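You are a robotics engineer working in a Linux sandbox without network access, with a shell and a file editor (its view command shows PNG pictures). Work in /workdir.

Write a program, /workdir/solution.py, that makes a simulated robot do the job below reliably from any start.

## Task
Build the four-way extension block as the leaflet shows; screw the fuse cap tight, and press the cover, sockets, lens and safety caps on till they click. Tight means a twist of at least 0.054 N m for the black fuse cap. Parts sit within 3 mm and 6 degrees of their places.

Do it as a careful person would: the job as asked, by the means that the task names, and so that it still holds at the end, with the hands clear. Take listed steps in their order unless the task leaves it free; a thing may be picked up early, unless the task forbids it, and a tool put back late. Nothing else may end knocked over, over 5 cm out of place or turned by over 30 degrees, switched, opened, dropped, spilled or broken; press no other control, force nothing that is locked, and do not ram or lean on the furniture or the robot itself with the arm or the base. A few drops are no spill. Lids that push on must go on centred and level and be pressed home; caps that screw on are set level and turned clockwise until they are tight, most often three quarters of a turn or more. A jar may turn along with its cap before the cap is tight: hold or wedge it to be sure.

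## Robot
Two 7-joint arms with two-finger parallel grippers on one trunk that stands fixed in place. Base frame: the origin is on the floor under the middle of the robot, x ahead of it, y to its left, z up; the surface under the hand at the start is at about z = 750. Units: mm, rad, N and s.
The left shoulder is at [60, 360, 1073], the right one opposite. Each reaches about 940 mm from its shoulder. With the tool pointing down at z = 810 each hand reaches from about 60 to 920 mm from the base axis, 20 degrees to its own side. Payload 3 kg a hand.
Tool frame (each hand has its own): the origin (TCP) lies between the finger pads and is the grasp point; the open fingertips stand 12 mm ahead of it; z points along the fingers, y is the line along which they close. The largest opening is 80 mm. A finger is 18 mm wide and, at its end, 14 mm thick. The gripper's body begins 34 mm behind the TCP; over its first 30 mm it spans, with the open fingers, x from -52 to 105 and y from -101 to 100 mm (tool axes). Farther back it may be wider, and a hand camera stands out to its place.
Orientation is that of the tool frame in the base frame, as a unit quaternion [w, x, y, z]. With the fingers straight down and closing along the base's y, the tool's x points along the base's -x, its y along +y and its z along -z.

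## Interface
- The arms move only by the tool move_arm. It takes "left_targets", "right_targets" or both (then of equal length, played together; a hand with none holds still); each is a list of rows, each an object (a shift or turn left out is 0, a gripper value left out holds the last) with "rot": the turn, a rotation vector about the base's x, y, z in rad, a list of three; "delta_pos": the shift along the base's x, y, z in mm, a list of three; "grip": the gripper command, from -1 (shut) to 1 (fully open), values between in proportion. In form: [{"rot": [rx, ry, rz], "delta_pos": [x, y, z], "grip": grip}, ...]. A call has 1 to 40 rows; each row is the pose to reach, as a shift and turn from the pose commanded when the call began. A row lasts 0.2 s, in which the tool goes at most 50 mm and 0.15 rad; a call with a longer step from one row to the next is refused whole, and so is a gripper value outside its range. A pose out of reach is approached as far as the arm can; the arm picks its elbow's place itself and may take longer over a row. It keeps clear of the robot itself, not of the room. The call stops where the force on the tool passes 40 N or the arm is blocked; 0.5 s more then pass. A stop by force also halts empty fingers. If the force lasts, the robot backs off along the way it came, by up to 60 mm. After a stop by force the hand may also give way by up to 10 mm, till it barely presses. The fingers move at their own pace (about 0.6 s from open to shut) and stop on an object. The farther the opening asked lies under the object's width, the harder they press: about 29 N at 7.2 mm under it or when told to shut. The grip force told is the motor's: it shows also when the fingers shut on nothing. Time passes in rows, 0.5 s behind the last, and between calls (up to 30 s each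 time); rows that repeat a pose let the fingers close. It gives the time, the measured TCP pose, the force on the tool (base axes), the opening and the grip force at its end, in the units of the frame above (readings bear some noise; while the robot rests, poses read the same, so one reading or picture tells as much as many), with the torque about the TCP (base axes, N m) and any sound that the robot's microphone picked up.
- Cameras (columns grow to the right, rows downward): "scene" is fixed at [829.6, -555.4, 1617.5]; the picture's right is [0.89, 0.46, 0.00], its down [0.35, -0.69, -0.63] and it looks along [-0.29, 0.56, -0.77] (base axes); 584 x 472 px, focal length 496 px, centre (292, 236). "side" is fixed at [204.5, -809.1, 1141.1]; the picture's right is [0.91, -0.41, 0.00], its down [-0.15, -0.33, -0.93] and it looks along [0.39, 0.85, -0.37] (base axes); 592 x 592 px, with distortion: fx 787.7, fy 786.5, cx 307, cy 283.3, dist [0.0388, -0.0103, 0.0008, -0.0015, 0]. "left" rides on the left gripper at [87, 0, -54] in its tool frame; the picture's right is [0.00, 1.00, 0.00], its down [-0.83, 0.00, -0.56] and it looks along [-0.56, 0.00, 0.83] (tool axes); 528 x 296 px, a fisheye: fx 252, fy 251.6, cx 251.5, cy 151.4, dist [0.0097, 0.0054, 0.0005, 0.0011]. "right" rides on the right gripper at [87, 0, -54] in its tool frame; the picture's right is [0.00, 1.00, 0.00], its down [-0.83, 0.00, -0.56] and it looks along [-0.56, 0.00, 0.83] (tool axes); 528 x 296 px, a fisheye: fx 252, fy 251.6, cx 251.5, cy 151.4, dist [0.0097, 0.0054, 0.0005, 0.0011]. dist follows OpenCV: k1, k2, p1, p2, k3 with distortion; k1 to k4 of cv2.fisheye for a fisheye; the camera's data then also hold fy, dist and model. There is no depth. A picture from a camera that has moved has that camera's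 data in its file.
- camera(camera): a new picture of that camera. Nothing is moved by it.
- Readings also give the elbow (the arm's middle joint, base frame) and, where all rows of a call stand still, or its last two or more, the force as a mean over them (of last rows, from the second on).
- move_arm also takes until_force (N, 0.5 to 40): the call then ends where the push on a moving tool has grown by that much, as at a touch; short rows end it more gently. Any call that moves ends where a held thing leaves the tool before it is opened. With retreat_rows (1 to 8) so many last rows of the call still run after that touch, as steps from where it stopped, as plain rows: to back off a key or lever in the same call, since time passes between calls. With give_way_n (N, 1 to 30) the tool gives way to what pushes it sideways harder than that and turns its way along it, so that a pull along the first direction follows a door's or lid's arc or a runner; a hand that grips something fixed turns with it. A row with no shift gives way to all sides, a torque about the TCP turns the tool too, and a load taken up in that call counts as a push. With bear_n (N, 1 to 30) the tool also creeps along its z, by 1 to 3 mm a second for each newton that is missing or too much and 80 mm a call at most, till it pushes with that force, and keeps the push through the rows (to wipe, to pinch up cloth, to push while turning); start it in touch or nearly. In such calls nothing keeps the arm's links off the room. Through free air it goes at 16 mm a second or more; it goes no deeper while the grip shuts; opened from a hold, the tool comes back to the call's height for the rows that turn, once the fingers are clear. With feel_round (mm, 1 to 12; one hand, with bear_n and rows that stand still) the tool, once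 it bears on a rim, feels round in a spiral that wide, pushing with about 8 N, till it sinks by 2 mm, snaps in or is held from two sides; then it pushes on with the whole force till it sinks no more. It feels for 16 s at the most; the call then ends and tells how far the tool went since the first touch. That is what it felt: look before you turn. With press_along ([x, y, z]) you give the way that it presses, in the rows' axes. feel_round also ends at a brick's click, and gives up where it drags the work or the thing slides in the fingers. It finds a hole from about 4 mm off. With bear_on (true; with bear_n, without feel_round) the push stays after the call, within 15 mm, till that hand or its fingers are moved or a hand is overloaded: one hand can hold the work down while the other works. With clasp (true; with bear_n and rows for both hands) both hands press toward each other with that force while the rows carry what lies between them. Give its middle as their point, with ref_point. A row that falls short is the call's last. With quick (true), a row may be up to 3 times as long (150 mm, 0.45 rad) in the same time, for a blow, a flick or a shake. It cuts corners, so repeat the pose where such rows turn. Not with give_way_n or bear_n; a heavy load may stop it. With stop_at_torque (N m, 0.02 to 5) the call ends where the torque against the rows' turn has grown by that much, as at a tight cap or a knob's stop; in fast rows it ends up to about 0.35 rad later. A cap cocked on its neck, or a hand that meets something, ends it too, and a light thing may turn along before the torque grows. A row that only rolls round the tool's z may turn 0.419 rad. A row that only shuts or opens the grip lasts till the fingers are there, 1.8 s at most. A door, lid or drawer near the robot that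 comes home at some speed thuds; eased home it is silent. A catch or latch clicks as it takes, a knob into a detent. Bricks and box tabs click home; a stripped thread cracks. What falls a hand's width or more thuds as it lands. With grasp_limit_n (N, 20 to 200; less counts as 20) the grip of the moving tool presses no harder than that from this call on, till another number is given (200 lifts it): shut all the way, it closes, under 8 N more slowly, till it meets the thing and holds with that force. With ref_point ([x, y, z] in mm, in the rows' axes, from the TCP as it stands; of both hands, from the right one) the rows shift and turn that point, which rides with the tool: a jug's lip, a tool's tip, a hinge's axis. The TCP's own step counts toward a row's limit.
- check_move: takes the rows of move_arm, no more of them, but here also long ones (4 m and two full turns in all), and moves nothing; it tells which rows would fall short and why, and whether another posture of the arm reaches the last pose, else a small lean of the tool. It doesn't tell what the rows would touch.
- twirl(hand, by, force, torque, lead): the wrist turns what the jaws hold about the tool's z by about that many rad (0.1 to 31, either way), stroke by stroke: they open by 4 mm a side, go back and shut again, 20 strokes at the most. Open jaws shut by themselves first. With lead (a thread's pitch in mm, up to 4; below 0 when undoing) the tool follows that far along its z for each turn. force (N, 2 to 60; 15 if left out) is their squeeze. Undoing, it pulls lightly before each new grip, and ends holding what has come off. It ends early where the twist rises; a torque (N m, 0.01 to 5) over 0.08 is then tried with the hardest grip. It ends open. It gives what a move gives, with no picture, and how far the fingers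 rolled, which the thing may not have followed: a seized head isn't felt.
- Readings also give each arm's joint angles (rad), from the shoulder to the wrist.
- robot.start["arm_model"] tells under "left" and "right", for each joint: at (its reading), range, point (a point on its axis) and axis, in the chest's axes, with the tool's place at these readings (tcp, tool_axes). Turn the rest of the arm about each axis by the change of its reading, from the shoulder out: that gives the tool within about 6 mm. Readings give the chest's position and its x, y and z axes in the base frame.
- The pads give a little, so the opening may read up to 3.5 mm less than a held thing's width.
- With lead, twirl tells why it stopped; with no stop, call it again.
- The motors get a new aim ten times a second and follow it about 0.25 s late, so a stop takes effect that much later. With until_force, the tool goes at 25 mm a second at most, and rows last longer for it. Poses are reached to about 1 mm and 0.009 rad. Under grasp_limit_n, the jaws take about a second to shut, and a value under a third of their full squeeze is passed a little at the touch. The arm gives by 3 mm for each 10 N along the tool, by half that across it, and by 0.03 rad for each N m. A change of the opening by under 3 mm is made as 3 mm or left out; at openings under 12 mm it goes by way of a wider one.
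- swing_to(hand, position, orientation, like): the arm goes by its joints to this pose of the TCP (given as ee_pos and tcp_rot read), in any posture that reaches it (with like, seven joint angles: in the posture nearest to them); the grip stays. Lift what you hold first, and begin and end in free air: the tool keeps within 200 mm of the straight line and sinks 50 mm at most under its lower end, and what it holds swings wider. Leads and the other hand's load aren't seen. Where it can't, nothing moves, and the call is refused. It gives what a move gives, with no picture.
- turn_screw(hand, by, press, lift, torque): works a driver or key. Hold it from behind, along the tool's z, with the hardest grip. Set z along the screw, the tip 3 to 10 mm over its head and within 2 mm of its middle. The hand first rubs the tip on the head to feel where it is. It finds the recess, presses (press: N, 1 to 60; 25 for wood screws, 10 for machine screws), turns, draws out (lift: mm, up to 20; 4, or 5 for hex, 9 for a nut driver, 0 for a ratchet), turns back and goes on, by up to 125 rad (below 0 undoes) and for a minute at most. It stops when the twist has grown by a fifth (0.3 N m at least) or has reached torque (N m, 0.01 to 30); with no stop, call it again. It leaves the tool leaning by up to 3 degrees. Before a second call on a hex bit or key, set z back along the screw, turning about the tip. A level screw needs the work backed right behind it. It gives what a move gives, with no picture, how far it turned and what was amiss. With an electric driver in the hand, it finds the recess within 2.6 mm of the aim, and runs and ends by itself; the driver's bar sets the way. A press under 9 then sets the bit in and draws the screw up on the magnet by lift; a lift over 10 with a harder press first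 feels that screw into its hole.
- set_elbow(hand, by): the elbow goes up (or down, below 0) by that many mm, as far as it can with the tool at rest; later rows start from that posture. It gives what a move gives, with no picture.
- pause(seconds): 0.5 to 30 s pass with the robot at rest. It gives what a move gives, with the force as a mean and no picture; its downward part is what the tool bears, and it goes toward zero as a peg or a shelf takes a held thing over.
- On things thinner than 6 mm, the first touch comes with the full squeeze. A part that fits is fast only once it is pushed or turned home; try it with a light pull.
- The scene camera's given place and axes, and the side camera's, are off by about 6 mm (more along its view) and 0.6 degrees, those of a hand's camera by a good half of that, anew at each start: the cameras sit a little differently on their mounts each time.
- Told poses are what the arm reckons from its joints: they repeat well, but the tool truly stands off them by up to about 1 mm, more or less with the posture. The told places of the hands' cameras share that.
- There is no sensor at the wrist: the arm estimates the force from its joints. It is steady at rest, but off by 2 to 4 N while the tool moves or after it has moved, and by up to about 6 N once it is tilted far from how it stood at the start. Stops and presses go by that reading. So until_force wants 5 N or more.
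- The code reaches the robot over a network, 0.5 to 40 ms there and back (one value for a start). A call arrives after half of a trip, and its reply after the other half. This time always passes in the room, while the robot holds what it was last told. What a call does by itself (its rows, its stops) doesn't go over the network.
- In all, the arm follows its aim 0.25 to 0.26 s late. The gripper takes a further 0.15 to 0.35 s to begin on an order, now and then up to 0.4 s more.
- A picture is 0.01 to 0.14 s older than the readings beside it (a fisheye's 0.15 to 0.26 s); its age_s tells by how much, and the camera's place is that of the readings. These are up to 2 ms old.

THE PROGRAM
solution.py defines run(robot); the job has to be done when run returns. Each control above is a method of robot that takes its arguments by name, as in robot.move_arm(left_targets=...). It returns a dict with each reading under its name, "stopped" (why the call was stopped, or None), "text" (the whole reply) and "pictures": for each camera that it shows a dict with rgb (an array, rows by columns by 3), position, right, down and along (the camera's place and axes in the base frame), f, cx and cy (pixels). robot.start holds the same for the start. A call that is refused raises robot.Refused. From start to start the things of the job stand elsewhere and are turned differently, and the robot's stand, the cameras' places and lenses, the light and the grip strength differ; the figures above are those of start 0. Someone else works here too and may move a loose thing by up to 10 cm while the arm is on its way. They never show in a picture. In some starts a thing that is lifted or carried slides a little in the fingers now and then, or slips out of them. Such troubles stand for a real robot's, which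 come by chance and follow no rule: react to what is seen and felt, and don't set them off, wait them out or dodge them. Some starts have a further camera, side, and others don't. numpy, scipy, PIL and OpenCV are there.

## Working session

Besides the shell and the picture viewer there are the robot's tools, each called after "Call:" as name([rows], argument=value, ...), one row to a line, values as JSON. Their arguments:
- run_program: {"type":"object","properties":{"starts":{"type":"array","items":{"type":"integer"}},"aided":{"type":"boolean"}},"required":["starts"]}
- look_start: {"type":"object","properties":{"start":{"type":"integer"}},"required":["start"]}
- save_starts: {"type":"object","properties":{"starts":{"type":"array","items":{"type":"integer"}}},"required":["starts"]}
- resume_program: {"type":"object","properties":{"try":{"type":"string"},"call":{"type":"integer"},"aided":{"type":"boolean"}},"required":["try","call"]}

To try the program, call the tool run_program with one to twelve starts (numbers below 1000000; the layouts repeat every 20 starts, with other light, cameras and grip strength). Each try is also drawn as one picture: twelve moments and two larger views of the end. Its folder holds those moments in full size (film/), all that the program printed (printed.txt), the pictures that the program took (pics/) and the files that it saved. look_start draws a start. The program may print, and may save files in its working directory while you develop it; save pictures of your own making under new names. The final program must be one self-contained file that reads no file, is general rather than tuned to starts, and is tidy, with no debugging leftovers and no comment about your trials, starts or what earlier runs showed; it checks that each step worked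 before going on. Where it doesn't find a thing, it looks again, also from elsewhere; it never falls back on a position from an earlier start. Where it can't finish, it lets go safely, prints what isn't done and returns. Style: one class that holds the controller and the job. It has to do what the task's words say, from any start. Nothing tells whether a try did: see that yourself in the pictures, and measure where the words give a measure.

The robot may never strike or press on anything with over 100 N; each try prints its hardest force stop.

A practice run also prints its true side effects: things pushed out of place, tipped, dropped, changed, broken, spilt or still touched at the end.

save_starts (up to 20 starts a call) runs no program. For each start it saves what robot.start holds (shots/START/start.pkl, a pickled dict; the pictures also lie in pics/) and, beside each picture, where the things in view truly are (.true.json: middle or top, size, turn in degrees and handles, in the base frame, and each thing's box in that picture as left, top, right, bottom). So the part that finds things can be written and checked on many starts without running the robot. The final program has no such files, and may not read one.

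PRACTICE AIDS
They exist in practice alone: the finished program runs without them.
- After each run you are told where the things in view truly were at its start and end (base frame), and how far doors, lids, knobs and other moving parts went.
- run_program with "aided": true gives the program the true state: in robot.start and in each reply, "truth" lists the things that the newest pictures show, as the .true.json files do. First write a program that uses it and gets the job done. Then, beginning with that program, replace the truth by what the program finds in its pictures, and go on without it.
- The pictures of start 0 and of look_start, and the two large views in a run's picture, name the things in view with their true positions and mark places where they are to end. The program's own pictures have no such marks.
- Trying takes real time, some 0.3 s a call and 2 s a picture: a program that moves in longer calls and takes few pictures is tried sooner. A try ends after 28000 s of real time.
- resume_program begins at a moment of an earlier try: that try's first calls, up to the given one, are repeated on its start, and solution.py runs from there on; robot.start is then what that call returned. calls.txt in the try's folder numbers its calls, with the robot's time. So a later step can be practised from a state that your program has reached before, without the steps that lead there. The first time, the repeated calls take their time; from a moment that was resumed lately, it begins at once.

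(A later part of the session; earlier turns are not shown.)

Call:
run_program(starts=[3002,3004,3006,3009,3010,3011,3012,3015,3008,3003,3000,3014])

```text
start 3002: the program ran to its end; ended at 992 s after 582 calls; force stops 0; side effects: none; picture: runs/044_start3002/film.png
truly, at the start (base frame, mm): black mains inlet middle [695.0, 340.0, 773.0], turned -90.0 degrees; brown contact rail middle [525.0, 305.0, 778.0], turned -90.0 degrees; green contact rail middle [575.0, 305.0, 778.0], turned -90.0 degrees; blue contact rail middle [625.0, 305.0, 778.0], turned -90.0 degrees; red push switch middle [735.0, 427.0, 779.0], turned 12.0 degrees; cartridge fuse middle [695.0, 220.0, 778.0], turned -90.0 degrees; white extension block cover middle [690.0, 0.0, 769.0], turned -90.0 degrees; black fuse cap middle [700.0, -220.0, 770.0], turned -90.0 degrees; orange pilot lens middle [700.0, -275.0, 777.0], turned -90.0 degrees; grey socket insert middle [535.0, -230.0, 769.0], turned -90.0 degrees; grey socket insert middle [437.0, -315.0, 757.0], turned -107.0 degrees; grey socket insert middle [617.0, -230.0, 769.0], turned -90.0 degrees; grey socket insert middle [617.0, -305.0, 769.0], turned -90.0 degrees; yellow safety cap middle [535.0, -380.0, 776.0], turned -90.0 degrees; yellow safety cap middle [617.0, -380.0, 776.0], turned -90.0 degrees; white extension block base middle [580.0, 0.0, 778.0], turned -90.0 degrees
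truly, at the end (base frame, mm): black mains inlet middle [579.0, 153.0, 776.0], turned -90.0 degrees; brown contact rail middle [565.0, -53.0, 775.0], turned -90.0 degrees; green contact rail middle [580.0, -53.0, 775.0], turned -90.0 degrees; blue contact rail middle [595.0, -53.0, 775.0], turned -90.0 degrees; red push switch middle [580.0, 120.0, 782.0], turned -90.0 degrees; cartridge fuse middle [580.0, 64.0, 792.0], turned -107.0 degrees; white extension block cover middle [580.0, 0.0, 786.0], turned -90.0 degrees; black fuse cap middle [580.0, 64.0, 804.0], turned -60.0 degrees; orange pilot lens middle [580.0, 92.0, 796.0], turned -43.0 degrees; grey socket insert middle [580.0, -28.0, 794.0], turned -90.0 degrees; grey socket insert middle [580.0, -128.0, 794.0], turned -90.0 degrees; grey socket insert middle [580.0, 22.0, 794.0], turned -90.0 degrees; grey socket insert middle [580.0, -78.0, 794.0], turned -90.0 degrees; yellow safety cap middle [580.0, -78.0, 803.0], turned -90.0 degrees; yellow safety cap middle [580.0, -128.0, 803.0], turned -90.0 degrees
truly, parts that move: top left built-in cupboard drawer slides from 0 (shut) to 353 (open) mm: 0 at the start, 0 to 0 on the way, 0 at the end
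The extension block is built.

start 3004: the program ran to its end; ended at 1027 s after 565 calls; force stops 0; side effects: none; picture: runs/044_start3004/film.png
truly, at the start (base frame, mm): black mains inlet middle [754.0, 469.0, 773.0], turned -111.0 degrees; brown contact rail middle [525.0, 355.0, 778.0], turned -90.0 degrees; green contact rail middle [575.0, 355.0, 778.0], turned -90.0 degrees; blue contact rail middle [625.0, 355.0, 778.0], turned -90.0 degrees; red push switch middle [670.0, 490.0, 779.0], turned 92.0 degrees; cartridge fuse middle [695.0, 270.0, 778.0], turned -90.0 degrees; white extension block cover middle [690.0, 50.0, 769.0], turned -90.0 degrees; black fuse cap middle [700.0, -170.0, 770.0], turned -90.0 degrees; orange pilot lens middle [700.0, -225.0, 777.0], turned -90.0 degrees; grey socket insert middle [449.0, -205.0, 762.0], turned -15.0 degrees; grey socket insert middle [436.0, -308.0, 757.0], turned -150.0 degrees; grey socket insert middle [617.0, -180.0, 769.0], turned -90.0 degrees; grey socket insert middle [617.0, -255.0, 769.0], turned -90.0 degrees; yellow safety cap middle [535.0, -330.0, 776.0], turned -90.0 degrees; yellow safety cap middle [617.0, -330.0, 776.0], turned -90.0 degrees; white extension block base middle [580.0, 50.0, 778.0], turned -90.0 degrees
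truly, at the end (base frame, mm): black mains inlet middle [580.0, 202.0, 776.0], turned -90.0 degrees; brown contact rail middle [565.0, -3.0, 775.0], turned -90.0 degrees; green contact rail middle [580.0, -3.0, 775.0], turned -90.0 degrees; blue contact rail middle [595.0, -3.0, 775.0], turned -90.0 degrees; red push switch middle [580.0, 170.0, 782.0], turned -90.0 degrees; cartridge fuse middle [580.0, 114.0, 792.0], turned -101.0 degrees; white extension block cover middle [580.0, 50.0, 786.0], turned -90.0 degrees; black fuse cap middle [580.0, 114.0, 804.0], turned -60.0 degrees; orange pilot lens middle [580.0, 142.0, 796.0], turned -44.0 degrees; grey socket insert middle [580.0, 72.0, 794.0], turned 90.0 degrees; grey socket insert middle [580.0, -78.0, 794.0], turned -90.0 degrees; grey socket insert middle [580.0, -28.0, 794.0], turned -90.0 degrees; grey socket insert middle [580.0, 22.0, 794.0], turned -90.0 degrees; yellow safety cap middle [580.0, -28.0, 803.0], turned -90.0 degrees; yellow safety cap middle [580.0, -78.0, 803.0], turned -90.0 degrees
The extension block is built.

start 3006: the program ran to its end; ended at 869 s after 521 calls; force stops 0; side effects: none; picture: runs/044_start3006/film.png
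truly, at the start (base frame, mm): black mains inlet middle [736.0, 418.0, 773.0], turned 94.0 degrees; brown contact rail middle [575.0, 305.0, 778.0], turned -90.0 degrees; green contact rail middle [625.0, 305.0, 778.0], turned -90.0 degrees; blue contact rail middle [675.0, 305.0, 778.0], turned -90.0 degrees; red push switch middle [745.0, 275.0, 779.0], turned -90.0 degrees; cartridge fuse middle [745.0, 220.0, 778.0], turned -90.0 degrees; white extension block cover middle [740.0, 0.0, 769.0], turned -90.0 degrees; black fuse cap middle [750.0, -220.0, 770.0], turned -90.0 degrees; orange pilot lens middle [750.0, -275.0, 777.0], turned -90.0 degrees; grey socket insert middle [585.0, -230.0, 769.0], turned -90.0 degrees; grey socket insert middle [496.0, -205.0, 759.0], turned 101.0 degrees; grey socket insert middle [667.0, -230.0, 769.0], turned -90.0 degrees; grey socket insert middle [667.0, -305.0, 769.0], turned -90.0 degrees; yellow safety cap middle [506.0, -441.0, 762.0], turned 94.0 degrees; yellow safety cap middle [667.0, -380.0, 776.0], turned -90.0 degrees; white extension block base middle [630.0, 0.0, 778.0], turned -90.0 degrees
truly, at the end (base frame, mm): black mains inlet middle [630.0, 153.0, 776.0], turned -90.0 degrees; brown contact rail middle [616.0, -52.0, 775.0], turned -90.0 degrees; green contact rail middle [631.0, -52.0, 775.0], turned -90.0 degrees; blue contact rail middle [645.0, -52.0, 775.0], turned -90.0 degrees; red push switch middle [630.0, 121.0, 782.0], turned -90.0 degrees; cartridge fuse middle [630.0, 64.0, 792.0], turned -105.0 degrees; white extension block cover middle [631.0, 0.0, 786.0], turned -90.0 degrees; black fuse cap middle [631.0, 64.0, 804.0], turned -75.0 degrees; orange pilot lens middle [631.0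, 92.0, 796.0], turned -30.0 degrees; grey socket insert middle [631.0, -28.0, 794.0], turned -90.0 degrees; grey socket insert middle [631.0, -128.0, 794.0], turned 90.0 degrees; grey socket insert middle [631.0, -78.0, 794.0], turned -90.0 degrees; grey socket insert middle [631.0, 22.0, 794.0], turned -90.0 degrees; yellow safety cap middle [631.0, -78.0, 803.0], turned 90.0 degrees; yellow safety cap middle [631.0, -128.0, 803.0], turned -90.0 degrees
The extension block is built.

start 3009: the program ran to its end; ended at 941 s after 574 calls; force stops 0; side effects: none; picture: runs/044_start3009/film.png
truly, at the start (base frame, mm): black mains inlet middle [700.0, 520.0, 773.0], turned 16.0 degrees; brown contact rail middle [525.0, 405.0, 778.0], turned -90.0 degrees; green contact rail middle [575.0, 405.0, 778.0], turned -90.0 degrees; blue contact rail middle [625.0, 405.0, 778.0], turned -90.0 degrees; red push switch middle [695.0, 375.0, 779.0], turned -90.0 degrees; cartridge fuse middle [695.0, 320.0, 778.0], turned -90.0 degrees; white extension block cover middle [690.0, 100.0, 769.0], turned -90.0 degrees; black fuse cap middle [700.0, -120.0, 770.0], turned -90.0 degrees; orange pilot lens middle [700.0, -175.0, 777.0], turned -90.0 degrees; grey socket insert middle [440.0, -190.0, 757.0], turned 80.0 degrees; grey socket insert middle [430.0, -125.0, 757.0], turned -172.0 degrees; grey socket insert middle [617.0, -130.0, 769.0], turned -90.0 degrees; grey socket insert middle [617.0, -205.0, 769.0], turned -90.0 degrees; yellow safety cap middle [448.0, -299.0, 762.0], turned 144.0 degrees; yellow safety cap middle [617.0, -280.0, 776.0], turned -90.0 degrees; extension block work board middle [640.0, 100.0, 763.0], turned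 -90.0 degrees
truly, at the end (base frame, mm): black mains inlet middle [580.0, 253.0, 776.0], turned -90.0 degrees; brown contact rail middle [565.0, 47.0, 775.0], turned -90.0 degrees; green contact rail middle [580.0, 47.0, 775.0], turned -90.0 degrees; blue contact rail middle [595.0, 47.0, 775.0], turned -90.0 degrees; red push switch middle [580.0, 220.0, 782.0], turned 90.0 degrees; cartridge fuse middle [580.0, 164.0, 792.0], turned -79.0 degrees; white extension block cover middle [580.0, 100.0, 786.0], turned -90.0 degrees; black fuse cap middle [580.0, 164.0, 804.0], turned -63.0 degrees; orange pilot lens middle [580.0, 192.0, 796.0], turned -45.0 degrees; grey socket insert middle [580.0, -28.0, 794.0], turned 90.0 degrees; grey socket insert middle [580.0, 72.0, 794.0], turned -90.0 degrees; grey socket insert middle [580.0, 22.0, 794.0], turned -90.0 degrees; grey socket insert middle [580.0, 122.0, 794.0], turned -90.0 degrees; yellow safety cap middle [580.0, 22.0, 803.0], turned 90.0 degrees; yellow safety cap middle [580.0, -28.0, 803.0], turned -90.0 degrees; white extension block base middle [580.0, 100.0, 778.0], turned -90.0 degrees
The fuse cap has slipped out of the right hand.
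The extension block is built.

start 3010: the program ran to its end; ended at 927 s after 543 calls; force stops 0; side effects: none; picture: runs/044_start3010/film.png
truly, at the start (base frame, mm): black mains inlet middle [745.0, 372.0, 773.0], turned 27.0 degrees; brown contact rail middle [525.0, 255.0, 778.0], turned -90.0 degrees; green contact rail middle [575.0, 255.0, 778.0], turned -90.0 degrees; blue contact rail middle [625.0, 255.0, 778.0], turned -90.0 degrees; red push switch middle [664.0, 379.0, 779.0], turned -73.0 degrees; cartridge fuse middle [695.0, 170.0, 778.0], turned -90.0 degrees; white extension block cover middle [690.0, -50.0, 769.0], turned -90.0 degrees; black fuse cap middle [700.0, -270.0, 770.0], turned -90.0 degrees; orange pilot lens middle [700.0, -325.0, 777.0], turned -90.0 degrees; grey socket insert middle [535.0, -280.0, 769.0], turned -90.0 degrees; grey socket insert middle [448.0, -271.0, 763.0], turned -42.0 degrees; grey socket insert middle [617.0, -280.0, 769.0], turned -90.0 degrees; grey socket insert middle [617.0, -355.0, 769.0], turned -90.0 degrees; yellow safety cap middle [439.0, -443.0, 762.0], turned -62.0 degrees; yellow safety cap middle [617.0, -430.0, 776.0], turned -90.0 degrees; extension block work board middle [640.0, -50.0, 763.0], turned -90.0 degrees
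truly, at the end (base frame, mm): black mains inlet middle [581.0, 103.0, 776.0], turned -90.0 degrees; brown contact rail middle [566.0, -103.0, 775.0], turned -90.0 degrees; green contact rail middle [581.0, -103.0, 775.0], turned -90.0 degrees; blue contact rail middle [596.0, -103.0, 775.0], turned -90.0 degrees; red push switch middle [581.0, 70.0, 782.0], turned -90.0 degrees; cartridge fuse middle [581.0, 14.0, 792.0], turned -105.0 degrees; white extension block cover middle [581.0, -50.0, 786.0], turned -90.0 degrees; black fuse cap middle [581.0, 14.0, 804.0], turned -75.0 degrees; orange pilot lens middle [581.0, 42.0, 796.0], turned -30.0 degrees; grey socket insert middle [581.0, -178.0, 794.0], turned -90.0 degrees; grey socket insert middle [581.0, -28.0, 794.0], turned 90.0 degrees; grey socket insert middle [581.0, -128.0, 794.0], turned -90.0 degrees; grey socket insert middle [581.0, -78.0, 794.0], turned -90.0 degrees; yellow safety cap middle [581.0, -128.0, 803.0], turned -90.0 degrees; yellow safety cap middle [581.0, -178.0, 803.0], turned -90.0 degrees
The extension block is built.

start 3011: the program ran to its end; ended at 1009 s after 569 calls; force stops 0; side effects: none; picture: runs/044_start3011/film.png
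truly, at the start (base frame, mm): black mains inlet middle [617.0, 540.0, 773.0], turned -88.0 degrees; brown contact rail middle [525.0, 405.0, 778.0], turned -90.0 degrees; green contact rail middle [575.0, 405.0, 778.0], turned -90.0 degrees; blue contact rail middle [625.0, 405.0, 778.0], turned -90.0 degrees; red push switch middle [714.0, 519.0, 779.0], turned -138.0 degrees; cartridge fuse middle [695.0, 320.0, 778.0], turned -90.0 degrees; white extension block cover middle [690.0, 100.0, 769.0], turned -90.0 degrees; black fuse cap middle [700.0, -120.0, 770.0], turned -90.0 degrees; orange pilot lens middle [700.0, -175.0, 777.0], turned -90.0 degrees; grey socket insert middle [443.0, -43.0, 759.0], turned -131.0 degrees; grey socket insert middle [443.0, -121.0, 759.0], turned 134.0 degrees; grey socket insert middle [617.0, -130.0, 769.0], turned -90.0 degrees; grey socket insert middle [617.0, -205.0, 769.0], turned -90.0 degrees; yellow safety cap middle [454.0, -188.0, 762.0], turned -47.0 degrees; yellow safety cap middle [617.0, -280.0, 776.0], turned -90.0 degrees; extension block work board middle [640.0, 100.0, 763.0], turned -90.0 degrees
truly, at the end (base frame, mm): black mains inlet middle [580.0, 253.0, 776.0], turned -91.0 degrees; brown contact rail middle [566.0, 48.0, 775.0], turned -90.0 degrees; green contact rail middle [580.0, 48.0, 775.0], turned -90.0 degrees; blue contact rail middle [595.0, 48.0, 775.0], turned -90.0 degrees; red push switch middle [580.0, 220.0, 782.0], turned 90.0 degrees; cartridge fuse middle [581.0, 165.0, 792.0], turned -108.0 degrees; white extension block cover middle [581.0, 101.0, 786.0], turned -90.0 degrees; black fuse cap middle [581.0, 165.0, 804.0], turned -60.0 degrees; orange pilot lens middle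 [581.0, 193.0, 796.0], turned -44.0 degrees; grey socket insert middle [581.0, 123.0, 794.0], turned 90.0 degrees; grey socket insert middle [581.0, 23.0, 794.0], turned 90.0 degrees; grey socket insert middle [581.0, 73.0, 794.0], turned -90.0 degrees; grey socket insert middle [581.0, -27.0, 794.0], turned -90.0 degrees; yellow safety cap middle [581.0, 23.0, 803.0], turned -90.0 degrees; yellow safety cap middle [581.0, -27.0, 803.0], turned -90.0 degrees; white extension block base middle [581.0, 101.0, 778.0], turned -90.0 degrees
The extension block is built.

start 3012: the program ran to its end; ended at 872 s after 527 calls; force stops 0; side effects: none; picture: runs/044_start3012/film.png
truly, at the start (base frame, mm): black mains inlet middle [669.0, 431.0, 773.0], turned 66.0 degrees; brown contact rail middle [525.0, 305.0, 778.0], turned -90.0 degrees; green contact rail middle [575.0, 305.0, 778.0], turned -90.0 degrees; blue contact rail middle [625.0, 305.0, 778.0], turned -90.0 degrees; red push switch middle [728.0, 414.0, 779.0], turned 136.0 degrees; cartridge fuse middle [695.0, 220.0, 778.0], turned -90.0 degrees; white extension block cover middle [690.0, 0.0, 769.0], turned -90.0 degrees; black fuse cap middle [700.0, -220.0, 770.0], turned -90.0 degrees; orange pilot lens middle [700.0, -275.0, 777.0], turned -90.0 degrees; grey socket insert middle [434.0, -230.0, 757.0], turned 112.0 degrees; grey socket insert middle [535.0, -305.0, 769.0], turned -90.0 degrees; grey socket insert middle [617.0, -230.0, 769.0], turned -90.0 degrees; grey socket insert middle [617.0, -305.0, 769.0], turned -90.0 degrees; yellow safety cap middle [430.0, -349.0, 762.0], turned -98.0 degrees; yellow safety cap middle [617.0, -380.0, 776.0], turned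 -90.0 degrees; white extension block base middle [580.0, 0.0, 778.0], turned -90.0 degrees
truly, at the end (base frame, mm): black mains inlet middle [579.0, 154.0, 776.0], turned -89.0 degrees; brown contact rail middle [565.0, -52.0, 775.0], turned -90.0 degrees; green contact rail middle [580.0, -52.0, 775.0], turned -90.0 degrees; blue contact rail middle [595.0, -52.0, 775.0], turned -90.0 degrees; red push switch middle [580.0, 120.0, 782.0], turned 90.0 degrees; cartridge fuse middle [580.0, 65.0, 792.0], turned -105.0 degrees; white extension block cover middle [580.0, 1.0, 786.0], turned -90.0 degrees; black fuse cap middle [580.0, 65.0, 804.0], turned -60.0 degrees; orange pilot lens middle [580.0, 93.0, 796.0], turned -45.0 degrees; grey socket insert middle [580.0, -127.0, 794.0], turned 90.0 degrees; grey socket insert middle [580.0, -27.0, 794.0], turned -90.0 degrees; grey socket insert middle [580.0, -77.0, 794.0], turned -90.0 degrees; grey socket insert middle [580.0, 23.0, 794.0], turned -90.0 degrees; yellow safety cap middle [580.0, -77.0, 803.0], turned -90.0 degrees; yellow safety cap middle [580.0, -127.0, 803.0], turned -89.0 degrees
The extension block is built.

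start 3015: the program ran to its end; ended at 968 s after 564 calls; force stops 0; side effects: none; picture: runs/044_start3015/film.png
truly, at the start (base frame, mm): black mains inlet middle [745.0, 290.0, 773.0], turned -90.0 degrees; brown contact rail middle [575.0, 255.0, 778.0], turned -90.0 degrees; green contact rail middle [625.0, 255.0, 778.0], turned -90.0 degrees; blue contact rail middle [675.0, 255.0, 778.0], turned -90.0 degrees; red push switch middle [784.0, 361.0, 779.0], turned 9.0 degrees; cartridge fuse middle [745.0, 170.0, 778.0], turned -90.0 degrees; white extension block cover middle [740.0, -50.0, 769.0], turned -90.0 degrees; black fuse cap middle [750.0, -270.0, 770.0], turned -90.0 degrees; orange pilot lens middle [750.0, -325.0, 777.0], turned -90.0 degrees; grey socket insert middle [585.0, -280.0, 769.0], turned -90.0 degrees; grey socket insert middle [484.0, -236.0, 757.0], turned -27.0 degrees; grey socket insert middle [667.0, -280.0, 769.0], turned -90.0 degrees; grey socket insert middle [667.0, -355.0, 769.0], turned -90.0 degrees; yellow safety cap middle [479.0, -306.0, 762.0], turned -97.0 degrees; yellow safety cap middle [667.0, -430.0, 776.0], turned -90.0 degrees; white extension block base middle [630.0, -50.0, 778.0], turned -90.0 degrees
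truly, at the end (base frame, mm): black mains inlet middle [631.0, 104.0, 776.0], turned -90.0 degrees; brown contact rail middle [616.0, -102.0, 775.0], turned -90.0 degrees; green contact rail middle [631.0, -103.0, 775.0], turned -90.0 degrees; blue contact rail middle [646.0, -103.0, 775.0], turned -90.0 degrees; red push switch middle [631.0, 71.0, 782.0], turned -90.0 degrees; cartridge fuse middle [631.0, 14.0, 792.0], turned -101.0 degrees; white extension block cover middle [631.0, -50.0, 786.0], turned -90.0 degrees; black fuse cap middle [631.0, 14.0, 804.0], turned -61.0 degrees; orange pilot lens middle [631.0, 42.0, 796.0], turned -30.0 degrees; grey socket insert middle [631.0, -78.0, 794.0], turned -90.0 degrees; grey socket insert middle [631.0, -178.0, 794.0], turned 90.0 degrees; grey socket insert middle [631.0, -128.0, 794.0], turned -90.0 degrees; grey socket insert middle [631.0, -28.0, 794.0], turned -90.0 degrees; yellow safety cap middle [631.0, -128.0, 803.0], turned -90.0 degrees; yellow safety cap middle [631.0, -178.0, 803.0], turned -90.0 degrees
The extension block is built.

start 3008: the program ran to its end; ended at 1100 s after 662 calls; force stops 0; side effects: none; picture: runs/044_start3008/film.png
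truly, at the start (base frame, mm): black mains inlet middle [836.0, 585.0, 773.0], turned -138.0 degrees; brown contact rail middle [675.0, 455.0, 778.0], turned -90.0 degrees; green contact rail middle [725.0, 455.0, 778.0], turned -90.0 degrees; blue contact rail middle [775.0, 455.0, 778.0], turned -90.0 degrees; red push switch middle [845.0, 425.0, 779.0], turned -90.0 degrees; cartridge fuse middle [845.0, 370.0, 778.0], turned -90.0 degrees; white extension block cover middle [840.0, 150.0, 769.0], turned -90.0 degrees; black fuse cap middle [850.0, -70.0, 770.0], turned -90.0 degrees; orange pilot lens middle [850.0, -125.0, 777.0], turned -90.0 degrees; grey socket insert middle [596.0, -8.0, 759.0], turned -101.0 degrees; grey socket insert middle [685.0, -155.0, 769.0], turned -90.0 degrees; grey socket insert middle [767.0, -80.0, 769.0], turned -90.0 degrees; grey socket insert middle [767.0, -155.0, 769.0], turned -90.0 degrees; yellow safety cap middle [584.0, -230.0, 762.0], turned -152.0 degrees; yellow safety cap middle [767.0, -230.0, 776.0], turned -90.0 degrees; grey trousers middle [594.0, -793.0, 764.0], its own corners (two of the hem, then the upper outer ends) [[372.0, -1060.0, 752.0], [568.0, -1222.0, 756.0], [804.0, -852.0, 756.0], [932.0, -576.0, 756.0]], the middle of its top edge [884.0, -745.0, 752.0], 54% lying open
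truly, at the end (base frame, mm): black mains inlet middle [731.0, 302.0, 776.0], turned -90.0 degrees; brown contact rail middle [715.0, 97.0, 775.0], turned -90.0 degrees; green contact rail middle [731.0, 97.0, 775.0], turned -90.0 degrees; blue contact rail middle [746.0, 97.0, 775.0], turned -90.0 degrees; red push switch middle [730.0, 270.0, 782.0], turned 90.0 degrees; cartridge fuse middle [731.0, 214.0, 792.0], turned -104.0 degrees; white extension block cover middle [730.0, 150.0, 786.0], turned -90.0 degrees; black fuse cap middle [730.0, 214.0, 804.0], turned 134.0 degrees; orange pilot lens middle [730.0, 242.0, 796.0], turned 90.0 degrees; grey socket insert middle [730.0, 22.0, 794.0], turned -90.0 degrees; grey socket insert middle [730.0, 122.0, 794.0], turned -90.0 degrees; grey socket insert middle [730.0, 72.0, 794.0], turned -90.0 degrees; grey socket insert middle [730.0, 172.0, 794.0], turned -90.0 degrees; yellow safety cap middle [730.0, 72.0, 803.0], turned -90.0 degrees; yellow safety cap middle [730.0, 22.0, 803.0], turned -90.0 degrees
The extension block is built.

start 3003: the program ran to its end; ended at 1324 s after 705 calls; force stops 0; side effects: none; picture: runs/044_start3003/film.png
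truly, at the start (base frame, mm): black mains inlet middle [853.0, 429.0, 773.0], turned 9.0 degrees; brown contact rail middle [675.0, 305.0, 778.0], turned -90.0 degrees; green contact rail middle [725.0, 305.0, 778.0], turned -90.0 degrees; blue contact rail middle [775.0, 305.0, 778.0], turned -90.0 degrees; red push switch middle [782.0, 431.0, 779.0], turned -20.0 degrees; cartridge fuse middle [845.0, 220.0, 778.0], turned -90.0 degrees; white extension block cover middle [840.0, 0.0, 769.0], turned -90.0 degrees; black fuse cap middle [850.0, -220.0, 770.0], turned -90.0 degrees; orange pilot lens middle [850.0, -275.0, 777.0], turned -90.0 degrees; grey socket insert middle [583.0, -298.0, 757.0], turned -117.0 degrees; grey socket insert middle [685.0, -305.0, 769.0], turned -90.0 degrees; grey socket insert middle [767.0, -230.0, 769.0], turned -90.0 degrees; grey socket insert middle [767.0, -305.0, 769.0], turned -90.0 degrees; yellow safety cap middle [588.0, -176.0, 762.0], turned 18.0 degrees; yellow safety cap middle [767.0, -380.0, 776.0], turned -90.0 degrees; white extension block base middle [730.0, 0.0, 778.0], turned -90.0 degrees
truly, at the end (base frame, mm): black mains inlet middle [730.0, 153.0, 776.0], turned -90.0 degrees; brown contact rail middle [716.0, -52.0, 775.0], turned -90.0 degrees; green contact rail middle [730.0, -53.0, 775.0], turned -90.0 degrees; blue contact rail middle [745.0, -53.0, 775.0], turned -90.0 degrees; red push switch middle [730.0, 121.0, 782.0], turned -90.0 degrees; cartridge fuse middle [730.0, 64.0, 792.0], turned -105.0 degrees; white extension block cover middle [730.0, 0.0, 786.0], turned -90.0 degrees; black fuse cap middle [730.0, 64.0, 804.0], turned -74.0 degrees; orange pilot lens middle [730.0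, 92.0, 796.0], turned -33.0 degrees; grey socket insert middle [731.0, -128.0, 794.0], turned -90.0 degrees; grey socket insert middle [730.0, -28.0, 794.0], turned -90.0 degrees; grey socket insert middle [731.0, -78.0, 794.0], turned -90.0 degrees; grey socket insert middle [730.0, 22.0, 794.0], turned -90.0 degrees; yellow safety cap middle [731.0, -78.0, 803.0], turned -90.0 degrees; yellow safety cap middle [731.0, -128.0, 803.0], turned -89.0 degrees
truly, parts that move: top left built-in cupboard drawer slides from 0 (shut) to 353 (open) mm: 0 at the start, 0 to 0 on the way, 0 at the end
The inlet has slipped out of the left hand.
The lens has slipped out of the right hand.
The socket has slipped out of the right hand.
The extension block is built.

start 3000: the program ran to its end; ended at 986 s after 577 calls; force stops 0; side effects: none; picture: runs/044_start3000/film.png
truly, at the start (base frame, mm): black mains inlet middle [744.0, 474.0, 773.0], turned 57.0 degrees; brown contact rail middle [525.0, 355.0, 778.0], turned -90.0 degrees; green contact rail middle [575.0, 355.0, 778.0], turned -90.0 degrees; blue contact rail middle [625.0, 355.0, 778.0], turned -90.0 degrees; red push switch middle [695.0, 325.0, 779.0], turned -90.0 degrees; cartridge fuse middle [695.0, 270.0, 778.0], turned -90.0 degrees; white extension block cover middle [690.0, 50.0, 769.0], turned -90.0 degrees; black fuse cap middle [700.0, -170.0, 770.0], turned -90.0 degrees; orange pilot lens middle [700.0, -225.0, 777.0], turned -90.0 degrees; grey socket insert middle [535.0, -180.0, 769.0], turned -90.0 degrees; grey socket insert middle [448.0, -369.0, 763.0], turned 45.0 degrees; grey socket insert middle [617.0, -180.0, 769.0], turned -90.0 degrees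; grey socket insert middle [617.0, -255.0, 769.0], turned -90.0 degrees; yellow safety cap middle [444.0, -280.0, 762.0], turned -159.0 degrees; yellow safety cap middle [617.0, -330.0, 776.0], turned -90.0 degrees; white extension block base middle [580.0, 50.0, 778.0], turned -90.0 degrees
truly, at the end (base frame, mm): black mains inlet middle [580.0, 203.0, 776.0], turned -90.0 degrees; brown contact rail middle [565.0, -3.0, 775.0], turned -90.0 degrees; green contact rail middle [581.0, -2.0, 775.0], turned -90.0 degrees; blue contact rail middle [596.0, -3.0, 775.0], turned -90.0 degrees; red push switch middle [580.0, 170.0, 782.0], turned -90.0 degrees; cartridge fuse middle [581.0, 114.0, 792.0], turned -105.0 degrees; white extension block cover middle [581.0, 50.0, 786.0], turned -90.0 degrees; black fuse cap middle [581.0, 114.0, 804.0], turned -60.0 degrees; orange pilot lens middle [581.0, 142.0, 796.0], turned -44.0 degrees; grey socket insert middle [581.0, -78.0, 794.0], turned -90.0 degrees; grey socket insert middle [581.0, 72.0, 794.0], turned 90.0 degrees; grey socket insert middle [581.0, -28.0, 794.0], turned -90.0 degrees; grey socket insert middle [581.0, 22.0, 794.0], turned -90.0 degrees; yellow safety cap middle [581.0, -78.0, 803.0], turned -90.0 degrees; yellow safety cap middle [581.0, -28.0, 803.0], turned -90.0 degrees
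The extension block is built.

start 3014: the program ran to its end; ended at 936 s after 563 calls; force stops 0; side effects: none; picture: runs/044_start3014/film.png
truly, at the start (base frame, mm): black mains inlet middle [724.0, 583.0, 773.0], turned -76.0 degrees; brown contact rail middle [625.0, 455.0, 778.0], turned -90.0 degrees; green contact rail middle [675.0, 455.0, 778.0], turned -90.0 degrees; blue contact rail middle [725.0, 455.0, 778.0], turned -90.0 degrees; red push switch middle [795.0, 425.0, 779.0], turned -90.0 degrees; cartridge fuse middle [795.0, 370.0, 778.0], turned -90.0 degrees; white extension block cover middle [790.0, 150.0, 769.0], turned -90.0 degrees; black fuse cap middle [800.0, -70.0, 770.0], turned -90.0 degrees; orange pilot lens middle [800.0, -125.0, 777.0], turned -90.0 degrees; grey socket insert middle [539.0, -87.0, 757.0], turned -99.0 degrees; grey socket insert middle [528.0, -196.0, 757.0], turned -31.0 degrees; grey socket insert middle [717.0, -80.0, 769.0], turned -90.0 degrees; grey socket insert middle [717.0, -155.0, 769.0], turned -90.0 degrees; yellow safety cap middle [635.0, -230.0, 776.0], turned -90.0 degrees; yellow safety cap middle [717.0, -230.0, 776.0], turned -90.0 degrees; white extension block base middle [680.0, 150.0, 778.0], turned -90.0 degrees
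truly, at the end (base frame, mm): black mains inlet middle [680.0, 303.0, 776.0], turned -90.0 degrees; brown contact rail middle [666.0, 98.0, 775.0], turned -90.0 degrees; green contact rail middle [681.0, 97.0, 775.0], turned -90.0 degrees; blue contact rail middle [696.0, 97.0, 775.0], turned -90.0 degrees; red push switch middle [680.0, 270.0, 782.0], turned 90.0 degrees; cartridge fuse middle [680.0, 215.0, 792.0], turned -105.0 degrees; white extension block cover middle [681.0, 151.0, 786.0], turned -90.0 degrees; black fuse cap middle [681.0, 215.0, 804.0], turned -60.0 degrees; orange pilot lens middle [681.0, 243.0, 796.0], turned -135.0 degrees; grey socket insert middle [681.0, 123.0, 794.0], turned -90.0 degrees; grey socket insert middle [681.0, 23.0, 794.0], turned -90.0 degrees; grey socket insert middle [681.0, 173.0, 794.0], turned -90.0 degrees; grey socket insert middle [681.0, 73.0, 794.0], turned -90.0 degrees; yellow safety cap middle [681.0, 73.0, 803.0], turned -90.0 degrees; yellow safety cap middle [681.0, 23.0, 803.0], turned -90.0 degrees
The extension block is built.
```

View /workdir/runs/044_start3003/film.png

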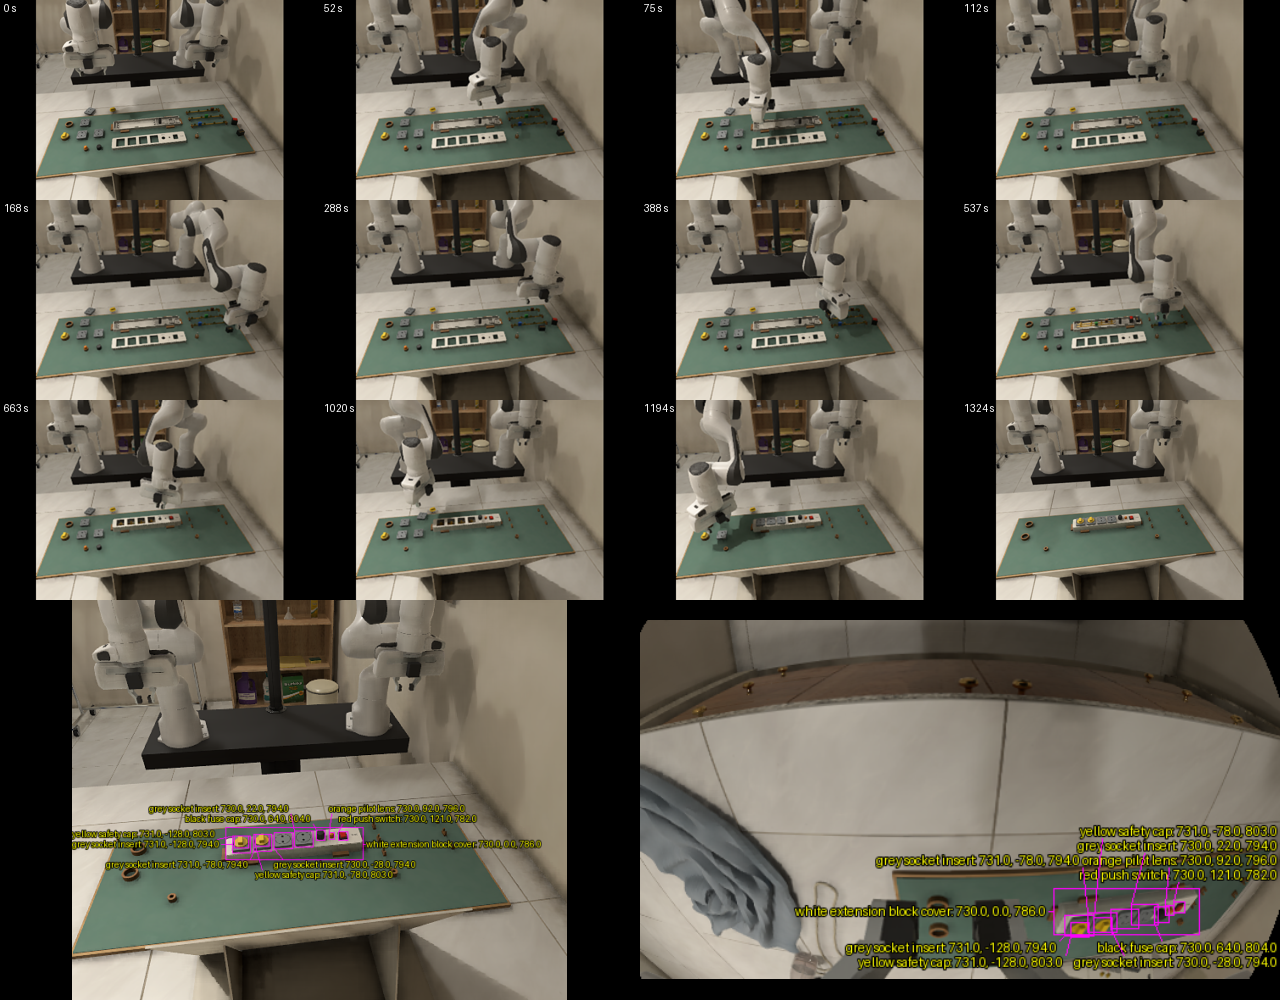

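```bash
cd /workdir; cmp solution.py runs/044_start3003/solution.py && cmp solution.py tmp/final_v3.py && echo same; grep -n -E "open\(|pickle|truth|imread|DEV|import " solution.py; cat runs/044_*/printed.txt | sort | uniq -c
```

```text
same
7:import contextlib
8:import itertools
9:from types import SimpleNamespace as Record
11:import cv2
12:import numpy as np
13:from scipy.spatial import ConvexHull
14:from scipy.spatial.transform import Rotation
     12 The extension block is built.
      1 The fuse cap has slipped out of the right hand.
      1 The inlet has slipped out of the left hand.
      1 The lens has slipped out of the right hand.
      1 The socket has slipped out of the right hand.
```

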